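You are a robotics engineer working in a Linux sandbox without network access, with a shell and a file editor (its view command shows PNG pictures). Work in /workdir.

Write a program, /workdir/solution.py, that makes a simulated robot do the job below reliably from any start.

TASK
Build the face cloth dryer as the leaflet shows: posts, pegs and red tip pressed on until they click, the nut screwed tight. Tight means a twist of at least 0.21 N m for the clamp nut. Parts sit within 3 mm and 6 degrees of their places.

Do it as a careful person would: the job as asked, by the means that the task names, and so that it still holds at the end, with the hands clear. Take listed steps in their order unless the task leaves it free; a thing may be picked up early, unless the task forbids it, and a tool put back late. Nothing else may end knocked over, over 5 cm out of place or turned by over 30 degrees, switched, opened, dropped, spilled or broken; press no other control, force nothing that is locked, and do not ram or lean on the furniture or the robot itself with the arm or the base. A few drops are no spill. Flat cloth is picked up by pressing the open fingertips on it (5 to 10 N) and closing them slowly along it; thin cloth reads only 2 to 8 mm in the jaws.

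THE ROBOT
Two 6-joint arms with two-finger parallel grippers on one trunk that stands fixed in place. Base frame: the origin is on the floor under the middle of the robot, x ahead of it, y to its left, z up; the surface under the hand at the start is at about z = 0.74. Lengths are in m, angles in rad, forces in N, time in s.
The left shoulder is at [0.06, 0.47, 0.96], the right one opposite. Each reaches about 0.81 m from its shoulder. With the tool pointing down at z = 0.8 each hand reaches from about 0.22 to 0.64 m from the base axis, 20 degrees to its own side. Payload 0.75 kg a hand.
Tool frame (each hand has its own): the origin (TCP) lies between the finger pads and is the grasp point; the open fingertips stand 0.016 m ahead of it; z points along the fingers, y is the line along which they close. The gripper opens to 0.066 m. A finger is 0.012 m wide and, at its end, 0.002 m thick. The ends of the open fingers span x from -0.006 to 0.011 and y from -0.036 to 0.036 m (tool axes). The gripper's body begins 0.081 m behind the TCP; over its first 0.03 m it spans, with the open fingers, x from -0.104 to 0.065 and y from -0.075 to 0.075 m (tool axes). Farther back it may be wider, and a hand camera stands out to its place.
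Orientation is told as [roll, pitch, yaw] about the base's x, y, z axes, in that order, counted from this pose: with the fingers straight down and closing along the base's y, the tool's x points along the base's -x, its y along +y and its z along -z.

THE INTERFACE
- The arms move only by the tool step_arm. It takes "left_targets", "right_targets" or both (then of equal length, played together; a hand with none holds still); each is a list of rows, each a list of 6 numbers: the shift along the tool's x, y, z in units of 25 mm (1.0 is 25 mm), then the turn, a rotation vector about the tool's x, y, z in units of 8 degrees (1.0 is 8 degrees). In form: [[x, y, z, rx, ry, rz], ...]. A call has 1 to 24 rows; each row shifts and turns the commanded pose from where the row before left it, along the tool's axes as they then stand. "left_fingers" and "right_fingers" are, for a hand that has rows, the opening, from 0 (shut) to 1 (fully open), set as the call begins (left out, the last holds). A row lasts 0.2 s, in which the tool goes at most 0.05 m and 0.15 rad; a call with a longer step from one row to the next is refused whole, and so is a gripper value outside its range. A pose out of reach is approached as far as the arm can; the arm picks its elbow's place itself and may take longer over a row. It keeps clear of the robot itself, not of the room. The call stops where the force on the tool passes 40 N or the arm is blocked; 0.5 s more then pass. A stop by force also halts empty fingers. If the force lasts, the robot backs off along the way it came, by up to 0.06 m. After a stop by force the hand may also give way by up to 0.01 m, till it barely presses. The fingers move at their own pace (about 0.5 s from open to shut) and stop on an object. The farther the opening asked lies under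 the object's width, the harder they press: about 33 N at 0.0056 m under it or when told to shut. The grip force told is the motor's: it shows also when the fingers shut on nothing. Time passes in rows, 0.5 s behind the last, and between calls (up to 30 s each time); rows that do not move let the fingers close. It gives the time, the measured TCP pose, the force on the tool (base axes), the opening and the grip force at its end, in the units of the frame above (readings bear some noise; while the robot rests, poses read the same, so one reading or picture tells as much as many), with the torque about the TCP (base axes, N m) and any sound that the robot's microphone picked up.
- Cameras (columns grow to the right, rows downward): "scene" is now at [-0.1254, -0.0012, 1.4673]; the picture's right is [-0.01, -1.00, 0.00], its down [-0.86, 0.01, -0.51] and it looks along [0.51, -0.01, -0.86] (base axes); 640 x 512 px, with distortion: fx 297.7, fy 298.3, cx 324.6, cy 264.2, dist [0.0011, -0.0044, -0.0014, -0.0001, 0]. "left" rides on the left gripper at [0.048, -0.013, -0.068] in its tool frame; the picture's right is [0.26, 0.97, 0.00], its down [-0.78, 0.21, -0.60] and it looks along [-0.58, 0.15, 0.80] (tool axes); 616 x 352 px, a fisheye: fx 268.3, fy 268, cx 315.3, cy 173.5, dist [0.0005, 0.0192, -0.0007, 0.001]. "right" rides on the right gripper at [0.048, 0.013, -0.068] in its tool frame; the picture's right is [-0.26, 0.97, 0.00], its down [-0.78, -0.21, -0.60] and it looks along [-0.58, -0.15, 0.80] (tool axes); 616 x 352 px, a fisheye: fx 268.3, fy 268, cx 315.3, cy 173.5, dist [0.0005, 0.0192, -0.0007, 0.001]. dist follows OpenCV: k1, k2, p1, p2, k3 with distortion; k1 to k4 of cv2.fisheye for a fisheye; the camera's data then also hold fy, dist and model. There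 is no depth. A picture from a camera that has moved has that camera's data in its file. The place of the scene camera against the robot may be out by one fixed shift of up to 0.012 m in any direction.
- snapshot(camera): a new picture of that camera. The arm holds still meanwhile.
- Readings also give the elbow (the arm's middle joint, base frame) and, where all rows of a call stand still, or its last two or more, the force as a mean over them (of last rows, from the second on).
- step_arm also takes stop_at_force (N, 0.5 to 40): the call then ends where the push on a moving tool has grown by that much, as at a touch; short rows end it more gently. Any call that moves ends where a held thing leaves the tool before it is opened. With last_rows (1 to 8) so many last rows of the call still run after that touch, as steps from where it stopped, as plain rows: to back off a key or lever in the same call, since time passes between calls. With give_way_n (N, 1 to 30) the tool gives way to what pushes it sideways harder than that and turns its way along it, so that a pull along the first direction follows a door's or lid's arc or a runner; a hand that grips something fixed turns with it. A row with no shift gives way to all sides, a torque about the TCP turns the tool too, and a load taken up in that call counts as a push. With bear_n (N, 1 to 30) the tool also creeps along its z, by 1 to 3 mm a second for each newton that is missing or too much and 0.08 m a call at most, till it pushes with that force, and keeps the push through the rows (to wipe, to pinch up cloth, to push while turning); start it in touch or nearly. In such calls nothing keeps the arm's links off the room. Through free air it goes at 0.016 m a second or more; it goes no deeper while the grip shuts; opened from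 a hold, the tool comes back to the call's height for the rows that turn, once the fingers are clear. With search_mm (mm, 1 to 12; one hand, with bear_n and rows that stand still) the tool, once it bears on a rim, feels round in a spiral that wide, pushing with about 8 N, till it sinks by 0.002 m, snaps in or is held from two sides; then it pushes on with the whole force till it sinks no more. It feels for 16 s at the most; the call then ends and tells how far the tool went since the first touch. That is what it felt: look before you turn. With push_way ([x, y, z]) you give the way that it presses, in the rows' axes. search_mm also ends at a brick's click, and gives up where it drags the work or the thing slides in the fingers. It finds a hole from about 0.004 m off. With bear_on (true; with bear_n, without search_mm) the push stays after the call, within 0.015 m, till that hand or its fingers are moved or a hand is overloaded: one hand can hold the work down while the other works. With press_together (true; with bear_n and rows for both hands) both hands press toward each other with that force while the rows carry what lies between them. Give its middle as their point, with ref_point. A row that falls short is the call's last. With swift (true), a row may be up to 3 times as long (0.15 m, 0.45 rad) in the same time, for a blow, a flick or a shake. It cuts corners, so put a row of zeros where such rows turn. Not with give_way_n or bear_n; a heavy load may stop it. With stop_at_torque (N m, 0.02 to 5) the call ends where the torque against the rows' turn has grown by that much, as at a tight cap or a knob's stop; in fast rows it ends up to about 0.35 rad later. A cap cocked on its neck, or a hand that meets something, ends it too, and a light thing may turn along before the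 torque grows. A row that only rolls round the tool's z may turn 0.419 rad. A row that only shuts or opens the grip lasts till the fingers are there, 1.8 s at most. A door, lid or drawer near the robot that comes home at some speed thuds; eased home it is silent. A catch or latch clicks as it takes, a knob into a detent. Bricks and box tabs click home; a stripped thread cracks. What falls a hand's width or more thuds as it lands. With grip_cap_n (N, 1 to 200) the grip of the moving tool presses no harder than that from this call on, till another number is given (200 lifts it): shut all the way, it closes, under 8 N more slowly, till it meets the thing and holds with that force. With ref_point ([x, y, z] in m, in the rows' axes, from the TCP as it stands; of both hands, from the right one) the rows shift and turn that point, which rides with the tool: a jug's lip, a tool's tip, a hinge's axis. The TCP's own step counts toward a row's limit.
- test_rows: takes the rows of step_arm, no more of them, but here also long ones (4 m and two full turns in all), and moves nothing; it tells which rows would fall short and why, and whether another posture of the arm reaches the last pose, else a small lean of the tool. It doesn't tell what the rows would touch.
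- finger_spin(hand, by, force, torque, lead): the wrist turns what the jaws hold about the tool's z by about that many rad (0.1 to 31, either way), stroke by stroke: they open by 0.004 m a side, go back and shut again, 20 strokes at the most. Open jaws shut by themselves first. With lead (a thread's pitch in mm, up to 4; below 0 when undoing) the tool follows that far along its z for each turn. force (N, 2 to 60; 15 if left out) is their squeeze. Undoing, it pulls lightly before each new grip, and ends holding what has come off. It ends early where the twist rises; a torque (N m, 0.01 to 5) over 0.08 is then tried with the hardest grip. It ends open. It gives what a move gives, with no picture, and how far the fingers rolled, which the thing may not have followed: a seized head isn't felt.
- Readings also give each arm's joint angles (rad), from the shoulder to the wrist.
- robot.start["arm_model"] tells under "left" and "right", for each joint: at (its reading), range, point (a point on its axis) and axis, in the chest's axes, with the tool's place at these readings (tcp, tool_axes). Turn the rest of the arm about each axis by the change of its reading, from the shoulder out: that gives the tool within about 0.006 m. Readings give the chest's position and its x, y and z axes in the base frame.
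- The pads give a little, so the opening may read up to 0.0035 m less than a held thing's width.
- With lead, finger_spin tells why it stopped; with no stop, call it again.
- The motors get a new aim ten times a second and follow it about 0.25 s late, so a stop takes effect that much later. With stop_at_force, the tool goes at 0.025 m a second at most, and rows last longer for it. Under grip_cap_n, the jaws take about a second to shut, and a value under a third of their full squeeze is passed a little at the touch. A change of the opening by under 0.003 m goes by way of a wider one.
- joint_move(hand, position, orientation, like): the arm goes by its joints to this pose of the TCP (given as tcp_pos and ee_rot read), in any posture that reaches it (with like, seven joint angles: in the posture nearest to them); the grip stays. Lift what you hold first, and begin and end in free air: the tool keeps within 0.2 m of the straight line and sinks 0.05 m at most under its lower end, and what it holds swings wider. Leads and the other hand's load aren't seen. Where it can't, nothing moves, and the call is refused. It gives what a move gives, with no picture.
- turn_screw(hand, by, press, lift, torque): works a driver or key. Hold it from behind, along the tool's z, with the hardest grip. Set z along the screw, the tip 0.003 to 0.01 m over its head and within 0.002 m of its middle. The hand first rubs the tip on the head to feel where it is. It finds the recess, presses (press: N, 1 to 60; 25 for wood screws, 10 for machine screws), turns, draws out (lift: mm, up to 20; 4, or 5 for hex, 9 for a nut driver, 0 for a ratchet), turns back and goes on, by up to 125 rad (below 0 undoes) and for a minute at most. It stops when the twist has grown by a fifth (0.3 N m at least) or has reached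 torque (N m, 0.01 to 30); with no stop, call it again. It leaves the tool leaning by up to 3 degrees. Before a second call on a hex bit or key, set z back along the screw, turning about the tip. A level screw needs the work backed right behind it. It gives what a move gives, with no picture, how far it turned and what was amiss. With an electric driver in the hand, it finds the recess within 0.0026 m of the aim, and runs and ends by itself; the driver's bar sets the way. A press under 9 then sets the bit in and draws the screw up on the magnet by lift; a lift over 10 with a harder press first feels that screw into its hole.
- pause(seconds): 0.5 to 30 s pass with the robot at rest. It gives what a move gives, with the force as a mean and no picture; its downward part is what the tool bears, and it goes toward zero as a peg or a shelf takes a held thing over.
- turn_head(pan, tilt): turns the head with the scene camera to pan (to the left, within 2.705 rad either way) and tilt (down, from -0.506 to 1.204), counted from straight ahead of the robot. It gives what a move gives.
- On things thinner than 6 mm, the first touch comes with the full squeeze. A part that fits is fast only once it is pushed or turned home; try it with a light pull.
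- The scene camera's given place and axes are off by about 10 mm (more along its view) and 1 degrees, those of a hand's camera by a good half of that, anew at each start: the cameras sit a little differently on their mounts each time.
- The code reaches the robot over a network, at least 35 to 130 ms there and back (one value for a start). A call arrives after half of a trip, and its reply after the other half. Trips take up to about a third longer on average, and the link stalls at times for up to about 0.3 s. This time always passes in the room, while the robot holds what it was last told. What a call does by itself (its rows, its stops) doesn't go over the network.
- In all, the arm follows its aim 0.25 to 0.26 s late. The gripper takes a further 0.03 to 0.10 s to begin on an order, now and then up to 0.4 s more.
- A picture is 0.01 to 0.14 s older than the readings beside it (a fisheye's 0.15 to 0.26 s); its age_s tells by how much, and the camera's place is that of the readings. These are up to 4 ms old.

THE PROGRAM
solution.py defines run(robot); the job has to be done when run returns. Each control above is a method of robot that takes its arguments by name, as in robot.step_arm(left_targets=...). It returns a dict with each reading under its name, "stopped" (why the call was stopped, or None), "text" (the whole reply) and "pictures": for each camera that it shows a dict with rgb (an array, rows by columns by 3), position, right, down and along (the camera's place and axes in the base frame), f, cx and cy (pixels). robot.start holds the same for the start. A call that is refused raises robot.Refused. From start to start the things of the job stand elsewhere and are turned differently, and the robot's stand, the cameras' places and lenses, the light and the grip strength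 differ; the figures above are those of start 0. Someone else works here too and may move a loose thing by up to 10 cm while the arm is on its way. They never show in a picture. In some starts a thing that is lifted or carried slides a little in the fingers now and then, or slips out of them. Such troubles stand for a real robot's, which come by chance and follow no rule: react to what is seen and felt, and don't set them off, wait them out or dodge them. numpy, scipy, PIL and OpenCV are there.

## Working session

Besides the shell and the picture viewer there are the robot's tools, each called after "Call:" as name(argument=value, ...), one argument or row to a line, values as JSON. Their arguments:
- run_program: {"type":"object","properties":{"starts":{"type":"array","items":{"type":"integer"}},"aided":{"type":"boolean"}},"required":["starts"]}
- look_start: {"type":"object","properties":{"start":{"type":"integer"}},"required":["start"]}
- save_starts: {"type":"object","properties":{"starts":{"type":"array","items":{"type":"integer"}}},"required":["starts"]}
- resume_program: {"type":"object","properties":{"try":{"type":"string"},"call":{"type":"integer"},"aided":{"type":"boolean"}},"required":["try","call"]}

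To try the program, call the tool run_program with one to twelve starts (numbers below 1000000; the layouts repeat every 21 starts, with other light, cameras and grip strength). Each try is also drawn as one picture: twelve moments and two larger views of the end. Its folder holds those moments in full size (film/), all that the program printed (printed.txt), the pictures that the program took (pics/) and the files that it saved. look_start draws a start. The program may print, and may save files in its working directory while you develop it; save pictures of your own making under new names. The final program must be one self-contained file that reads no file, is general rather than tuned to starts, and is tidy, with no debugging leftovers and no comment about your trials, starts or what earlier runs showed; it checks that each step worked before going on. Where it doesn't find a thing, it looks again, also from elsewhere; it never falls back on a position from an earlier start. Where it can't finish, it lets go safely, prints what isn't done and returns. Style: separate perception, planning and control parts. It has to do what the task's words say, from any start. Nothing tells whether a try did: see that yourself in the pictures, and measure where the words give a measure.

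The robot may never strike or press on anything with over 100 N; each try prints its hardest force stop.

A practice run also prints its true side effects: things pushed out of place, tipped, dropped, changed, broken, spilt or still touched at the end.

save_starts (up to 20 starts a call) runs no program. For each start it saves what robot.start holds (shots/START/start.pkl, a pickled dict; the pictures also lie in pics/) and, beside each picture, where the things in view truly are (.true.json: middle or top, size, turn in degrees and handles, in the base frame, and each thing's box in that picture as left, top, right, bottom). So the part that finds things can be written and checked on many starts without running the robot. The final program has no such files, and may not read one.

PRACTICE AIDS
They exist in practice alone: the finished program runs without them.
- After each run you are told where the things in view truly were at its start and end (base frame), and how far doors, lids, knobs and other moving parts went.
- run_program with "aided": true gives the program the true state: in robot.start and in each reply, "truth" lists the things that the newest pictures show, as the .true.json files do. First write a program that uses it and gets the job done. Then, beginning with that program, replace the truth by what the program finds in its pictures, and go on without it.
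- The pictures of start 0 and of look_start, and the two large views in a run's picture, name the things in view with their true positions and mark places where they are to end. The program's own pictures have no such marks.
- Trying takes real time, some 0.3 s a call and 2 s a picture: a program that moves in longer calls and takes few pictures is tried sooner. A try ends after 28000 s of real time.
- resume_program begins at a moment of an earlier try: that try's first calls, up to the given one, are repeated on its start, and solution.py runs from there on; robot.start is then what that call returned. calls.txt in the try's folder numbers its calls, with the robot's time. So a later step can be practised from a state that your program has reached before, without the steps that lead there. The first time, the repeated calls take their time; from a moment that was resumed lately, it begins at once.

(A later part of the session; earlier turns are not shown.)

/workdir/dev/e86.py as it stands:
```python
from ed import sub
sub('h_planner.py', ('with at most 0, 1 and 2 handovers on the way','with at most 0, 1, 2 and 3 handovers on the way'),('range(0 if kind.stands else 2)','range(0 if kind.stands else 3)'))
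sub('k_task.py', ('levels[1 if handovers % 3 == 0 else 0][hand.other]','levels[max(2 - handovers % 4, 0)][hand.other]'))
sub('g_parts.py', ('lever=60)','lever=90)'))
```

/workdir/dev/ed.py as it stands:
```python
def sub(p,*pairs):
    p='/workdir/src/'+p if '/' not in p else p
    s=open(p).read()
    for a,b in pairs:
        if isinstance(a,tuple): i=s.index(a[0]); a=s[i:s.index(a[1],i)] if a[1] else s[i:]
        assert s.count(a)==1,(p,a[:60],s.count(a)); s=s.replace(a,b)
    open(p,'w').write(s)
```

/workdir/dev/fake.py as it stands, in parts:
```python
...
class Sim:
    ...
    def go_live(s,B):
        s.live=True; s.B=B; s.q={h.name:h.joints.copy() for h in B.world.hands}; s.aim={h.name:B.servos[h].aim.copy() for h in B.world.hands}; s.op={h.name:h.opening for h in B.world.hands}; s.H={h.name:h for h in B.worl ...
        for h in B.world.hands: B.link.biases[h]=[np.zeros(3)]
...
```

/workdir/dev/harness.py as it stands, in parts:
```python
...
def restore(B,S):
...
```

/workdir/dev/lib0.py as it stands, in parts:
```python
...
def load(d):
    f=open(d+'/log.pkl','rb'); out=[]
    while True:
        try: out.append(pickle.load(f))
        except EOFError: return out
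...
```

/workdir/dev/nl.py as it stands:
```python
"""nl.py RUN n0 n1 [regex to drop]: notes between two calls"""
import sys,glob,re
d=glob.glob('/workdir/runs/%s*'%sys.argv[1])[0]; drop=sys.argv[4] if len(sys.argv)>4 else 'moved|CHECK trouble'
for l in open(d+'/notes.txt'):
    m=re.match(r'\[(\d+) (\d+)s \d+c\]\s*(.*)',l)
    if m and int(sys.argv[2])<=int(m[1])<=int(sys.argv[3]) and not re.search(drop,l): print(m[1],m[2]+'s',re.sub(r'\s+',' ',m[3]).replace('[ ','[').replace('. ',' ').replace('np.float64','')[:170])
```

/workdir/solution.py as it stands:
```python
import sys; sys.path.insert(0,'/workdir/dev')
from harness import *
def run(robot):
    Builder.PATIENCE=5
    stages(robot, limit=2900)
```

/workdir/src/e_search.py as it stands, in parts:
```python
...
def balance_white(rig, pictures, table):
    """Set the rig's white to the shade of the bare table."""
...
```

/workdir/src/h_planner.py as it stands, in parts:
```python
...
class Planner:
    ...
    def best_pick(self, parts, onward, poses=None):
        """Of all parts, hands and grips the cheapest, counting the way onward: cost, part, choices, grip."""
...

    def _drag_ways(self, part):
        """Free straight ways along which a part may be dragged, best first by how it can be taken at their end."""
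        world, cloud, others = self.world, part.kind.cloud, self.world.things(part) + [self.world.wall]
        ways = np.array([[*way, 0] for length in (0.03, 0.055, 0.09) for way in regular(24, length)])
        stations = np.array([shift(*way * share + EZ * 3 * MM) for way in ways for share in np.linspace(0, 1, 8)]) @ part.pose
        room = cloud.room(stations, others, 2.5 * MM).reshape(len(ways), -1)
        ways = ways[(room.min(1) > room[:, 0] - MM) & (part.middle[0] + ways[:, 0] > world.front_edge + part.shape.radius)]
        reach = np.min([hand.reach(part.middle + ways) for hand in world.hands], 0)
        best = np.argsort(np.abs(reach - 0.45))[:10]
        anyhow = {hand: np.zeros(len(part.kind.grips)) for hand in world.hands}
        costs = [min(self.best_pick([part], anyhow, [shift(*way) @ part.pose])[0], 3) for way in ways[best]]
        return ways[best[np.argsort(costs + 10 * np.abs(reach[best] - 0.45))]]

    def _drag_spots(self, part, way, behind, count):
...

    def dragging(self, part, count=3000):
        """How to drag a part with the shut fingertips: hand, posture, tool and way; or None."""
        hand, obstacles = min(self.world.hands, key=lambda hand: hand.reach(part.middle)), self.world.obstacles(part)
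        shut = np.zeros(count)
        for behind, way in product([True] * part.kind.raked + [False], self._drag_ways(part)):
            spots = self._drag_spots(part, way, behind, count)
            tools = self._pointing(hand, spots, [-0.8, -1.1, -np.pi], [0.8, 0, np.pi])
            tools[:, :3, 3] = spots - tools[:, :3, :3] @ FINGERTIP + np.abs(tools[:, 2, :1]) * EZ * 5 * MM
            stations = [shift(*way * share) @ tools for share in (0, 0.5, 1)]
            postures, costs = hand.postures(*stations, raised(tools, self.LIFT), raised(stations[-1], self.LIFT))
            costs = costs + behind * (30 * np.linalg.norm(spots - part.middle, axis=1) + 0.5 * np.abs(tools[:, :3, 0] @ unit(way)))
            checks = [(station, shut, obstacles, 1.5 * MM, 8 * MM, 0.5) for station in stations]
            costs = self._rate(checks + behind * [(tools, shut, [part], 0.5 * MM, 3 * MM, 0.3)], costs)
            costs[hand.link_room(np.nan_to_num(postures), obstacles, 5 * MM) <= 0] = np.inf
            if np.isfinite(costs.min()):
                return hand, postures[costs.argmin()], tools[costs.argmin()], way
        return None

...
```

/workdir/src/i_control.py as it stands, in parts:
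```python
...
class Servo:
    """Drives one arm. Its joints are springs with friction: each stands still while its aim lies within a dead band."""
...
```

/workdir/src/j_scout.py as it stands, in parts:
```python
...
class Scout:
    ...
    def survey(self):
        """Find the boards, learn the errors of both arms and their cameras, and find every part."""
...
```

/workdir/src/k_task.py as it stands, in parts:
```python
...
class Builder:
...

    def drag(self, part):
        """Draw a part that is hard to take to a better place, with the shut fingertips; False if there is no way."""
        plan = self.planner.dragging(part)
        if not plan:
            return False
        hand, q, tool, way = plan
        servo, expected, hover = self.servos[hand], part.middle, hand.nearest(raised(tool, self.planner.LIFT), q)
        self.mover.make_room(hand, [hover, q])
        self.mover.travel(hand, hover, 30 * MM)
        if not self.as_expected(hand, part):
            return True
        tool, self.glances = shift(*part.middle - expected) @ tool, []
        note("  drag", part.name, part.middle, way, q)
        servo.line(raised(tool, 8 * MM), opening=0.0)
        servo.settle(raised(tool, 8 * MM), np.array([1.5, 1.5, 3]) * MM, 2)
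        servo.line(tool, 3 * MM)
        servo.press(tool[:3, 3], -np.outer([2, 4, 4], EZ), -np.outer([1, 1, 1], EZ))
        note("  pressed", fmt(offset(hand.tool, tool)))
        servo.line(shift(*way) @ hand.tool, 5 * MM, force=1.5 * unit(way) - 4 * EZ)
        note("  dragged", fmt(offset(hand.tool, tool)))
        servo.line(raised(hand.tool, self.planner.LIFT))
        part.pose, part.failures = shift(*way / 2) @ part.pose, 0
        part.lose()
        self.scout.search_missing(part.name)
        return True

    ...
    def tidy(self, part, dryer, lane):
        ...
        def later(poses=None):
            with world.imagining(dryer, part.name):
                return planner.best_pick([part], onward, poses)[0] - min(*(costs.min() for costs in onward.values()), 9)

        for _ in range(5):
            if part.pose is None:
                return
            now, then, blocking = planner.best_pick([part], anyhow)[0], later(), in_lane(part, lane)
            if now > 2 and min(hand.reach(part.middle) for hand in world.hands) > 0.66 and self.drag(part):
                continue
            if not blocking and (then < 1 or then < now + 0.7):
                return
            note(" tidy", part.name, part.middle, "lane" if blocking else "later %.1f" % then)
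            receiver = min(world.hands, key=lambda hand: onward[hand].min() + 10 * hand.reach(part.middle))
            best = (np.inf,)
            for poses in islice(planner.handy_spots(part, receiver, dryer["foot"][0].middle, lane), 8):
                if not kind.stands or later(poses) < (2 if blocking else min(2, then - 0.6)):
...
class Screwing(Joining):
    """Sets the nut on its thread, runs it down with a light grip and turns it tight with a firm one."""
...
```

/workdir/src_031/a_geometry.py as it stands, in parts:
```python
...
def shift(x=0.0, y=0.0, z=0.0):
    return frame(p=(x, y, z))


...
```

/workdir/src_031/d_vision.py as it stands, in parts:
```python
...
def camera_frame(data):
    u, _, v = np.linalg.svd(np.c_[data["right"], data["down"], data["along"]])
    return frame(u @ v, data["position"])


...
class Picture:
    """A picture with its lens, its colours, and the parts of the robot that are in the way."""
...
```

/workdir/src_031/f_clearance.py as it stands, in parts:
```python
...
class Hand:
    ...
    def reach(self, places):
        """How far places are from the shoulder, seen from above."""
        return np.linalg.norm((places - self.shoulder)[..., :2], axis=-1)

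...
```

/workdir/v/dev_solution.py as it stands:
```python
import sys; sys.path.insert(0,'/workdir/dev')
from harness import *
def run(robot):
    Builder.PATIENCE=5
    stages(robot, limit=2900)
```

```bash
cd /workdir/dev; python - <<'E'
from ed import sub
sub('h_planner.py',
('''    def _drag_ways(self, part):
        """Free straight ways along which a part may be dragged, best first by how it can be taken at their end."""''',
'''    def _drag_ways(self, part, limit):
        """Free straight ways to drag a part, best first by the cost of taking it at their end, which is under the limit."""'''),
("""        costs = [min(self.best_pick([part], anyhow, [shift(*way) @ part.pose])[0], 3) for way in ways[best]]
        return ways[best[np.argsort(costs + 10 * np.abs(reach[best] - 0.45))]]
""","""        costs = np.array([min(self.best_pick([part], anyhow, [shift(*way) @ part.pose])[0], 3) for way in ways[best]])
        return [ways[best[i]] for i in np.argsort(costs + 10 * np.abs(reach[best] - 0.45)) if costs[i] < limit]
"""),
("def dragging(self, part, count=3000):","def dragging(self, part, limit=np.inf, count=3000):"),
("self._drag_ways(part)):","self._drag_ways(part, limit)):"))
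sub('k_task.py',("def drag(self, part):","def drag(self, part, limit=np.inf):"),("self.planner.dragging(part)","self.planner.dragging(part, limit)"),
("> 0.66 and self.drag(part):","> 0.66 and self.drag(part, now - 0.5):"))
E
grep -n "cannot meet" -B12 -A8 /workdir/runs/031_start{16,18,35}/notes.txt | cut -d/ -f5- | cut -c10-170
```

```text
-689-[1438 2455s 252c]  board rack 0.07188849888833238 (np.float64(0.7897544268225376), 1336) (np.float64(0.2927714811905156), 1285)
-690-[1467 2504s 255c]  pick peg 5.04 right [[inf, 0.6], [1.76, 0.6], [1.76, 0.6], [1.76, 0.6]]
-691-[1469 2510s 255c]   look peg 0.58 [-0.2  0.8 -1.1  4.3  1.8  0.1]
-692-[1476 2518s 255c]   grip peg right miss [ 1.1 -0.5  3.3] width 9.9/12.9
-693-[1477 2520s 255c]   direct inf handover 3.27
-694-[1484 2534s 256c]   meet peg 0.67 [ 2.8 -0.2 -0.2  0.8 -3.5 -6.6]
-695-[1491 2542s 256c]   grip peg left miss [ 0.2 -0.5  1.1] width 10.9/10.4
-696-[1493 2544s 256c]   direct inf handover 1.76
-697-[1501 2560s 256c]   meet peg 0.75 [-3.4 -3.9  0.2  0.3 -2.5  0.8]
-698-[1507 2567s 256c]   grip peg right miss [-1.4 -1.2  0.2] width 29.1/30.3
-699-[1509 2570s 256c]   direct inf handover inf
-700-[1509 2570s 256c] CHECK trouble1509
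:701:[1509 2570s 256c] !! trying again: the hands cannot meet to pass the peg
-702-[1509 2570s 256c]   direct inf handover 2.68
-703-[1515 2580s 257c]   meet peg 0.72 [ 1.8  1.5 -1.   0.1  1.5  1.2]
-704-[1518 2584s 257c]   grip peg left miss [-0.4 -0.9 -0.7] width 8.9/9.8
-705-[1520 2587s 257c]   direct inf handover 1.76
-706-[1524 2591s 258c]   meet peg 0.71 [-1.6 -0.3  0.1 -0.4  0.6 -1. ]
-707-[1529 2597s 258c]   grip peg right miss [-0.8  0.8  0.1] width 29.3/30.3
-708-[1531 2600s 258c]   direct 0.94 handover inf
-709-[1536 2611s 259c]   crown 0.61 [-1.   1.9  0.1  0.7 -0.  -0.5]

-233-[449 772s 146c]   RESULT arm clicks 0 [-0.3  0.2  0.4  0.7  2.9 -0.3]
-234-[449 772s 146c] CHECK arm3
-235-[449 772s 147c]  pick arm 2.63 right [[1.47, 0.35], [1.47, 0.35], [1.47, 0.35], [1.47, 0.35]]
-236-[453 784s 148c]   look arm 0.84 [-0.7 -0.7  1.8 -0.3 -2.6 -0.3]
-237-[459 790s 148c]   grip arm right miss [ 0.9 -0.9 -0.2] width 8.8/9.9
-238-[460 791s 148c]   direct inf handover 2.51
-239-[467 810s 152c]   meet arm 0.61 [ 1.1  0.3  0.1 -0.9  3.9  1.5]
-240-[470 814s 152c]   grip arm left miss [ 0.2  0.1 -0.8] width 9.0/8.6
-241-[472 817s 152c]   direct inf handover 1.57
-242-[481 835s 153c]   meet arm 0.58 [-26.6  66.2  60.6 157.3  83.5 -15.6]
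-243-[481 835s 153c]   direct inf handover inf
-244-[481 835s 153c] CHECK trouble481
:245:[481 835s 153c] !! trying again: the hands cannot meet to pass the arm
-246-[481 835s 153c]   direct inf handover 3.43
-247-[490 848s 154c]   meet arm 0.58 [  4.9   3.   -1.3  69.9 -44.  -16.8]
-248-[490 848s 154c]   direct inf handover 3.43
-249-[497 863s 154c]   meet arm 0.62 [   8.6  -67.3  -62.3  -24.3  116.  -132.6]
-250-[497 863s 154c]   direct inf handover 1.57
-251-[504 873s 155c]   meet arm 0.72 [-0.5  2.1 -3.8  3.  -3.6  1. ]
-252-[511 880s 155c]   grip arm right miss [-0.2  0.9  1.3] width 9.0/8.6
-253-[513 883s 155c]   direct 0.39 handover 2.45

-560-[1130 1723s 206c] !! trying again: the peg cannot be joined as it lies in the fingers
-561-[1130 1723s 206c]   direct inf handover 4.13
-562-[1136 1733s 207c]   meet peg 0.62 [-0.3 -1.   0.8  1.   0.6 -0. ]
-563-[1147 1742s 207c]   grip peg right miss [ 0.   0.2 -0.5] width 9.8/10.4
-564-[1149 1744s 207c]   direct inf handover 2.82
-565-[1156 1759s 207c]   meet peg 0.67 [-0.4  2.4  1.7 -1.4  1.5 -3.9]
-566-[1161 1764s 207c]   grip peg left miss [-0.5  0.4 -0.5] width 14.0/14.9
-567-[1163 1767s 208c]   direct inf handover 1.95
-568-[1173 1786s 208c]   meet peg 0.56 [-0.2 -1.6  1.8 -0.4  3.5 -1.7]
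-569-[1179 1792s 208c]   grip peg right miss [1.3 0.  1.5] width 29.3/30.3
-570-[1181 1794s 208c]   direct inf handover inf
-571-[1181 1794s 208c] CHECK trouble1181
:572:[1181 1794s 208c] !! trying again: the hands cannot meet to pass the peg
-573-[1181 1794s 208c]   direct inf handover 2.14
-574-[1188 1808s 209c]   meet peg 0.63 [-1.3  1.4  0.4 -0.2  0.1  1.4]
-575-[1194 1814s 209c]   grip peg left miss [ 0.7  0.3 -2.2] width 9.3/9.8
-576-[1196 1818s 209c]   direct inf handover 1.22
-577-[1201 1828s 209c]   meet peg 0.56 [ 1.2 -0.5 -1.1 -0.8  0.  -0.2]
-578-[1205 1833s 209c]   grip peg right miss [-1.   0.1  0.4] width 29.0/30.3
-579-[1207 1835s 209c]   direct 0.35 handover inf
-580-[1217 1854s 213c]   crown 0.55 [ 0.8 -0.   0.6  0.3  0.2 -0. ]
```

```bash
cd /workdir/dev; python nl.py 031_start16 530 625 'fits|moved' | cut -c1-150; python nl.py 031_start18 200 280 'fits|moved' | cut -c1-150
```

```text
530 935s joint [0.62 0.82] [-3.3 3.4 -0.3 1.7 0.7 -0.4] astray [0.1 -0.3 0.9 -4.3 0.8 -0.8]
534 939s joint [0.56 0.83] [0.7 -1.1 0.7 -0.6 0.4 -0.1] astray [0.7 -0.5 0.6 -3.3 2.2 0 ]
534 939s RESULT arm clicks 0 [0.7 -0.5 0.6 -3.3 2.2 0 ]
534 939s CHECK arm3
534 939s pick arm 2.58 right [[1.48, 0.35], [1.48, 0.35], [1.48, 0.35], [1.48, 0.35]]
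537 947s look arm 0.56 [-6.1 4.9 -3 0.6 5 -1.6]
537 947s pick arm 2.61 right [[1.48, 0.35], [1.48, 0.35], [1.48, 0.35], [1.48, 0.35]]
539 949s look arm 0.61 [-0.5 -0.8 -3.7 1.1 6.2 1 ]
544 956s grip arm right miss [-0.2 0.8 1.3] width 8.9/8.6
545 957s direct inf handover 2.52
550 967s meet arm 0.30 [-2.5 3.4 1 -3.2 5.1 3 ]
550 967s CHECK trouble550
550 967s !! trying again: the arm is not seen in the right hand
550 967s direct inf handover 2.52
559 983s meet arm 0.54 [-6 1 2.6 -5.4 -4.8 -11.2]
565 990s grip arm left miss [0.7 -1.2 1.4] width 8.9/8.6
567 993s direct inf handover 1.57
574 1008s meet arm 0.54 [2.6 -4.1 -5.9 1.1 3 2.3]
579 1014s grip arm right miss [-0.1 0.7 -1 ] width 8.9/8.6
581 1017s direct 0.46 handover 2.46
586 1026s joint [0.6 0.79] [0.9 -3 -0.3 -1.2 -0.3 0.1] astray [-1 0.5 31.5 1.1 2.5 -0.5]
592 1033s joint [0.5 0.76] [0.4 -0 -0.4 -0.1 -0.1 -0 ] astray [-2.7 0.3 22.2 1.7 0.4 -0.2]
593 1036s hover [-0.6 0.2 19.3 0.3 -0 -0.2] [0 0.]
594 1037s touch [-0 -0 13.8 -0.3 0.1 -0.1]
595 1040s push 4 [-0.7 -2.5 6.9 -0.7 0.8 -0.5]
596 1043s push 4 [-0.1 -2.8 0.1 -0.2 0.2 -0.4]
597 1046s push 8 [0.3 -3.3 -0.4 -0 0.1 -0.3]
600 1047s joint [0.67 0.67] [-0.3 0 -0.1 0.3 0.4 -3.9] astray [0.3 -1.1 1 -1.9 1 3.3]
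601 1050s step_arm ['heard: thud']
604 1051s joint [0.2 0.76] [0 -0.4 0 -0.4 -0.2 0.2] astray [0.3 -1.1 1 -1.9 1 3.3]
604 1051s joint [0.11 0.76] [0 -0.4 0 -0.4 -0.2 0.1] astray [0 0 1.6 0 0 0 ]
604 1051s joint [0.08 0.75] [-0 -0.4 -0 -0.3 -0.2 0.1] astray [-0 0 9.5 0 0 0 ]
604 1051s joint [0.08 0.76] [-0.1 -0.3 -0.1 -0.3 -0.2 0.2] astray [-0 0 15.9 0 0 0 ]
604 1051s CHECK trouble604
604 1051s !! trying again: the arm is not on its seat
607 1062s board board 0.0009156912989305432 ((0.9740107235457278), 486) ((0.9738231613548837), 486)
607 1062s board rack 0.003746842444046522 ((0.7794327461224776), 1292) ((0.6636387570332283), 1299)
607 1062s search ['arm'] [0.336 -0.282] [0.616 -0.002]
620 1098s pick arm 2.64 right [[1.49, 0.35], [1.49, 0.35], [1.49, 0.35], [1.49, 0.35]]
622 1105s look arm 0.65 [2 2.4 0.2 0.2 0.5 -0.2]
625 1109s grip arm right miss [-1.1 -0.2 -0.3] width 9.9/11.1
203 352s joint [0.89 0.88] [0.9 -1 0.1 0.2 -0 1.2] astray [-0.1 0 0.8 -0.1 -0.1 -0.8]
203 352s RESULT threaded post clicks 1 [-0.1 0 0.8 -0.1 -0.1 -0.8]
203 352s CHECK threadedpost1
203 352s pick hub 0.41 left [[0.2, 0.01]]
209 361s look hub 0.05 [0.3 0.8 -0.1 0.7 -1.1 -0.8]
209 361s CHECK trouble209
209 361s !! trying again: the hub is not where it was seen
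214 370s board board 0.0019424294635265738 ((0.9541169031185216), 486) ((0.9294737004513739), 486)
214 370s board rack 0.001169728086617694 ((0.8203767060226079), 1449) ((0.806462510748194), 1449)
214 370s search ['hub'] [0.28 -0.037] [0.56 0.243]
230 408s pick hub 0.45 left [[0.2, 0.01]]
232 415s look hub 0.88 [2.2 -2.4 1.8 -0.7 -0.2 -0.4]
237 421s grip hub left miss [-0.1 0.6 -0.5] width 26.5/28.0
243 431s joint [0.73 0.54] [-2.4 -1.1 0.4 0.1 0.4 1.2] astray [3.9 1.2 92.7 -0.7 0.2 -1.2]
246 433s joint [0.71 0.48] [-1.4 0.2 -0.1 0.2 0.2 -0.3] astray [2.1 -1.4 80.2 -0.3 -0 0.1]
253 438s joint [0.76 0.46] [0.2 -1.5 2.7 -0 -0.1 7.2] astray [0.8 -2.6 34.1 -0 -0.8 -6.8]
257 443s hover [1.1 -1.1 33.7 0.2 -0.5 -0.1] [0 0.]
258 444s touch [0.8 -1.1 33.8 0.1 -0.4 -0.1]
259 447s push 4 [-0.1 -0.7 30.4 -0.2 -0.2 0 ]
260 450s push 4 [0.3 -0.8 30.6 -0.3 0.5 0.1]
261 453s push 8 [2 -0.4 30.1 -0.4 0.3 -0.2]
264 454s joint [0.81 0.83] [1.4 2.3 -1.4 0.9 -0.8 9.4] astray [2.8 -0.7 32 0.4 -0.7 -9.6]
271 482s joint [0.76 0.77] [0 1.4 -0.4 -0.6 0.5 1.5] astray [-0.3 1.6 33.4 -0.2 -0.4 -11.5]
272 486s CHECK trouble272
272 486s !! trying again: the hub has missed its joint
280 504s joint [0.75 0.47] [2.3 -1.4 -2.3 -0.4 -0.8 0.4] astray [-0.7 -3 93.6 0.5 -0.4 -0.2]
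```

```bash
cd /workdir/dev; sed -n 1,70p fake.py | cut -c1-220; sed -n 25,40p mock.py | cut -c1-200
```

```text
"""fake.py RUN [few]: replays a logged survey, then drives the real control code on a crude contact-free robot"""
from harness import *
class Sim:
    class Refused(Exception): pass
    def __init__(s,d): s.L=load(d); s.start=s.L[0][2]; s.i=1; s.live=False; s.t=0; s.rng=np.random.default_rng(1); s.width=0; s.strokes=0
    def go_live(s,B):
        s.live=True; s.B=B; s.q={h.name:h.joints.copy() for h in B.world.hands}; s.aim={h.name:B.servos[h].aim.copy() for h in B.world.hands}; s.op={h.name:h.opening for h in B.world.hands}; s.H={h.name:h for h in B.worl
        for h in B.world.hands: B.link.biases[h]=[np.zeros(3)]
    def band(s,h,q):
        sv=s.B.servos[s.H[h]]; return sv.dead_band(q)-sv.learnt+np.array([1,-2,3,1,-1,1])*1e-3
    def move(s,h,aim,noise):
        s.aim[h]=aim; d,u=s.band(h,s.q[h]); s.q[h]=np.clip(s.q[h],aim+noise-u,aim+noise-d)
    def reply(s,**k):
        r=dict(stopped=None,text='',time=s.t); r.update(k)
        for h,H in s.H.items():
            T=H.rig.chain.tool(s.q[h]); r.update({h+'_tcp_pos':T[:3,3],h+'_ee_rot':Rotation.from_matrix(T[:3,:3]@UPRIGHT).as_euler('xyz'),h+'_opening':s.op[h],h+'_joint angles':np.insert(s.q[h]*mirror(h),2,0),h+'_wrist_t
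        return r
    def __getattr__(s,name):
        def f(**k):
            if not s.live:
                n,_,r=s.L[s.i]; s.i+=1; assert n==name,(n,name); return r
            noise=s.rng.normal(size=6)*1.5e-3
            if name=='joint_move':
                h=k['hand']; s.t+=.8; s.move(h,np.delete(k['like'],2)*mirror(h),noise); return s.reply()
            h='left' if 'left_targets' in k else 'right'; rows=np.array(k[h+'_targets']); ch=s.H[h].rig.chain; stopped=None
            assert len(rows)<=24 and np.isfinite(rows).all()
            if 'stop_at_torque' in k:
                s.strokes+=1
                if s.strokes>2: rows=rows[:2]; stopped='torque'
            for r in rows:
                assert np.linalg.norm(r[:3])*.025<=.05 and np.linalg.norm(r[3:])*8*DEG<=(.15 if np.any(r[:5]) else .419),r
                s.move(h,ch.nearest(ch.tool(s.aim[h])@frame(rot(r[3:]*8*DEG),r[:3]*.025),s.aim[h]),noise)
            if h+'_fingers' in k: s.op[h]=k[h+'_fingers']*.066 or s.width
            s.t+=.6+.2*len(rows); return s.reply(stopped=stopped,heard='snap' if len(rows)==12 and s.B.near_home() else None)
        return f
if __name__=='__main__':
    os.chdir('/tmp'); R=Sim(glob.glob('/workdir/runs/%s*'%sys.argv[1])[0]); B=Builder(R); W=B.world; out=open('/workdir/v/fake.txt','w',buffering=1)
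    core.note=lambda *w:print('[%.0fs]'%R.t,*w,file=out); core.print=lambda *w:core.note('!!',*w); core.extra=lambda r:None
    B.scout._search=lambda *a:None; B.scout.survey(); W.surveyed=True; R.go_live(B); print('missing',[p.name for p in B.scout.missing()])
    core.support=lambda *a,**k:[.9]; scene=B.scout.overview; B.link.scene_picture=lambda rig:scene; B.link.picture=lambda h:None; Joining.pictures=lambda s,wider=False:[None]; B.scout.measure=lambda p,d,**k:[.9]*len(d)
    c=B.close_on
    def close_on(hand,part,g,w,*a): R.width=w; return c(hand,part,g,w,*a)
    B.close_on=close_on; J=[None]; i0=Joining.__init__
    def init(s,*a): i0(s,*a); J[0]=s
    Joining.__init__=init; B.near_home=lambda:J[0] and J[0].kind.clicks and J[0].astray()[2]<6*MM
    def check(s): s.part.pose=s.home
    tg=Screwing.tighten; Screwing.tighten=lambda s:tg(s) or True; B.scout.measure_crown=lambda p:together(W.above(W.parts["threaded post"][0]))
    Joining.check=check; Joining.inside=True
    if len(sys.argv)>2:
        core.STEPS[5]=('arm','hub',STEPS[5][2][::3]); o=W.open_steps
        W.open_steps=lambda:[(n,q) for n,p in o() for q in [[x for x in p if n!='peg' or x[0].parent]] if q]
    B.PATIENCE=4; B.scout.search_missing('dish'); B.build(); print(R.t,[(n,len(p)) for n,p in W.open_steps()])
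        sv._play,sv._jump,sv.fingers,sv.press,sv.roll=play,jump,fingers,press,roll
    def push(J,h,f):
        J.servo.line(J.tool_at(max(h-4*MM,0))); T[0]+=2; B.link.clicks+=h<4*MM and J.kind.clicks
    core.Joining.push=push; B.link.reading={h+'_wrist_torque':0 for h in ('left','right')}
    B.target=None; c=B.close_on
    def close_on(hand,part,g,w,*a): B.width,B.target=w,part; return c(hand,part,g,w,*a)
    B.close_on=close_on
    def picture(h): T[0]+=.3
    B.scout.measure_crown=lambda p:None; core.Screwing.tighten=lambda s:True; core.Joining.pictures=lambda s,wider=False:[None]
    def check(s): s.part.pose=s.home
    core.Joining.check=check
    def drag(part):
        plan=B.planner.dragging(part); core.note("DRAG",part.name,part.middle,plan and plan[3])
        if plan: part.pose=shift(*plan[3])@part.pose
        return bool(plan)
    B.drag=drag; W.surveyed=True; W.foot_placed=False
```

```bash
cd /workdir/dev; python - <<'E'
s=open('fake.py').read()
s=s.replace("tg=Screwing.tighten; Screwing.tighten=lambda s:tg(s) or True;","tg=Servo.twist; Servo.twist=lambda s,t:tg(s,t) or True;")
s=s.replace("B.scout._search=lambda *a:None; B.scout.survey(); W.surveyed=True; R.go_live(B);","B.scout._search=lambda *a:None; B.scout._look_closer=lambda *a:None; restore(B,pickle.load(open(glob.glob('/workdir/runs/%s*'%sys.argv[1])[0]+'/ck_survey.pkl','rb'))); d=next(r for n,_,r in R.L[1:] if 'scene' in r.get('pictures',{}) and n=='snapshot')['pictures']['scene']; B.scout.overview=Picture(d,Rig(camera_frame(d))); balance_white(B.scout.overview.rig,[B.scout.overview],.74); B.scout._follow_boards=B.scout._follow_dryer=lambda p:None; R.go_live(B);")
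open('fake.py','w').write(s)
s=open('mock.py').read()
s=s.replace("core.Screwing.tighten=lambda s:True;","core.Servo.twist=lambda s,t:True; core.Servo.torque=0.3;").replace("def drag(part):\n        plan=B.planner.dragging(part);","def drag(part,limit=np.inf):\n        plan=B.planner.dragging(part,limit);")
open('mock.py','w').write(s)
E
(timeout 500 python fake.py 031_start19 few > /tmp/a1 2>&1 & timeout 500 python mock.py 12 > /tmp/a2 2>&1; wait); tail -5 /tmp/a1; tail -12 /tmp/a2 | cut -c1-400; grep -n '!!' ../v/fake.txt; grep -n "site\|tug\|STROKE\|regrip\|pick nut\|drag" ../v/fake.txt | head -50
```

```text
missing []
827.5999999999998 []
12 1298s 87c open [] meets 14 looks 30 hits [] ['the dryer is built']
274:[828s] !! the dryer is built
1:[0s] site [ 0.424 -0.093  0.74 ] from [ 0.607 -0.016  0.74 ] [0.671, 0.525]
23:[144s]   drag peg [ 0.724 -0.331  0.756] [-0.053 -0.014  0.   ] [ 0.21   0.987  1.055  0.02   0.511 -0.045]
25:[151s]   dragged [-62.1 -20.  -22.4  -0.7   2.6  -0.2]
34:[214s]   tug 5.0 [ 0.    -0.002 -0.   ]
36:[217s] site [ 0.424 -0.09   0.74 ] from [ 0.424 -0.09   0.74 ] [0.668, 0.526]
172:[556s]  pick nut 2.82 right [[inf, 2.64]]
197:[604s]   regrip [-0.4 -0.1  0.9 -0.1 -0.2  0. ] 31.0 lean 0.2
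198:[608s]   STROKE False -0.62 0.000 31.0 [  0.4  -0.7 -16.6  -0.8  -2.3 -70.2]
199:[611s]   STROKE False 0.61 0.000 31.0 [   0.    -0.8  -16.6   -1.8   -1.7 -140.8]
200:[612s]   STROKE True 0.86 0.000 31.0 [  -0.1   -0.2  -16.6   -2.1   -1.5 -154.8]
204:[619s]   regrip [-1.  -0.1 -0.3  0.1 -0.1  0.1] 31.0 lean 0.2
```

```bash
cd /workdir; cp -r src src_032; sed -i 's/PATIENCE=5/PATIENCE=6/; s/limit=2900/limit=3000/' v/dev_solution.py; cp v/dev_solution.py solution.py; cat solution.py
```

```text
import sys; sys.path.insert(0,'/workdir/dev')
from harness import *
def run(robot):
    Builder.PATIENCE=6
    stages(robot, limit=3000)
```

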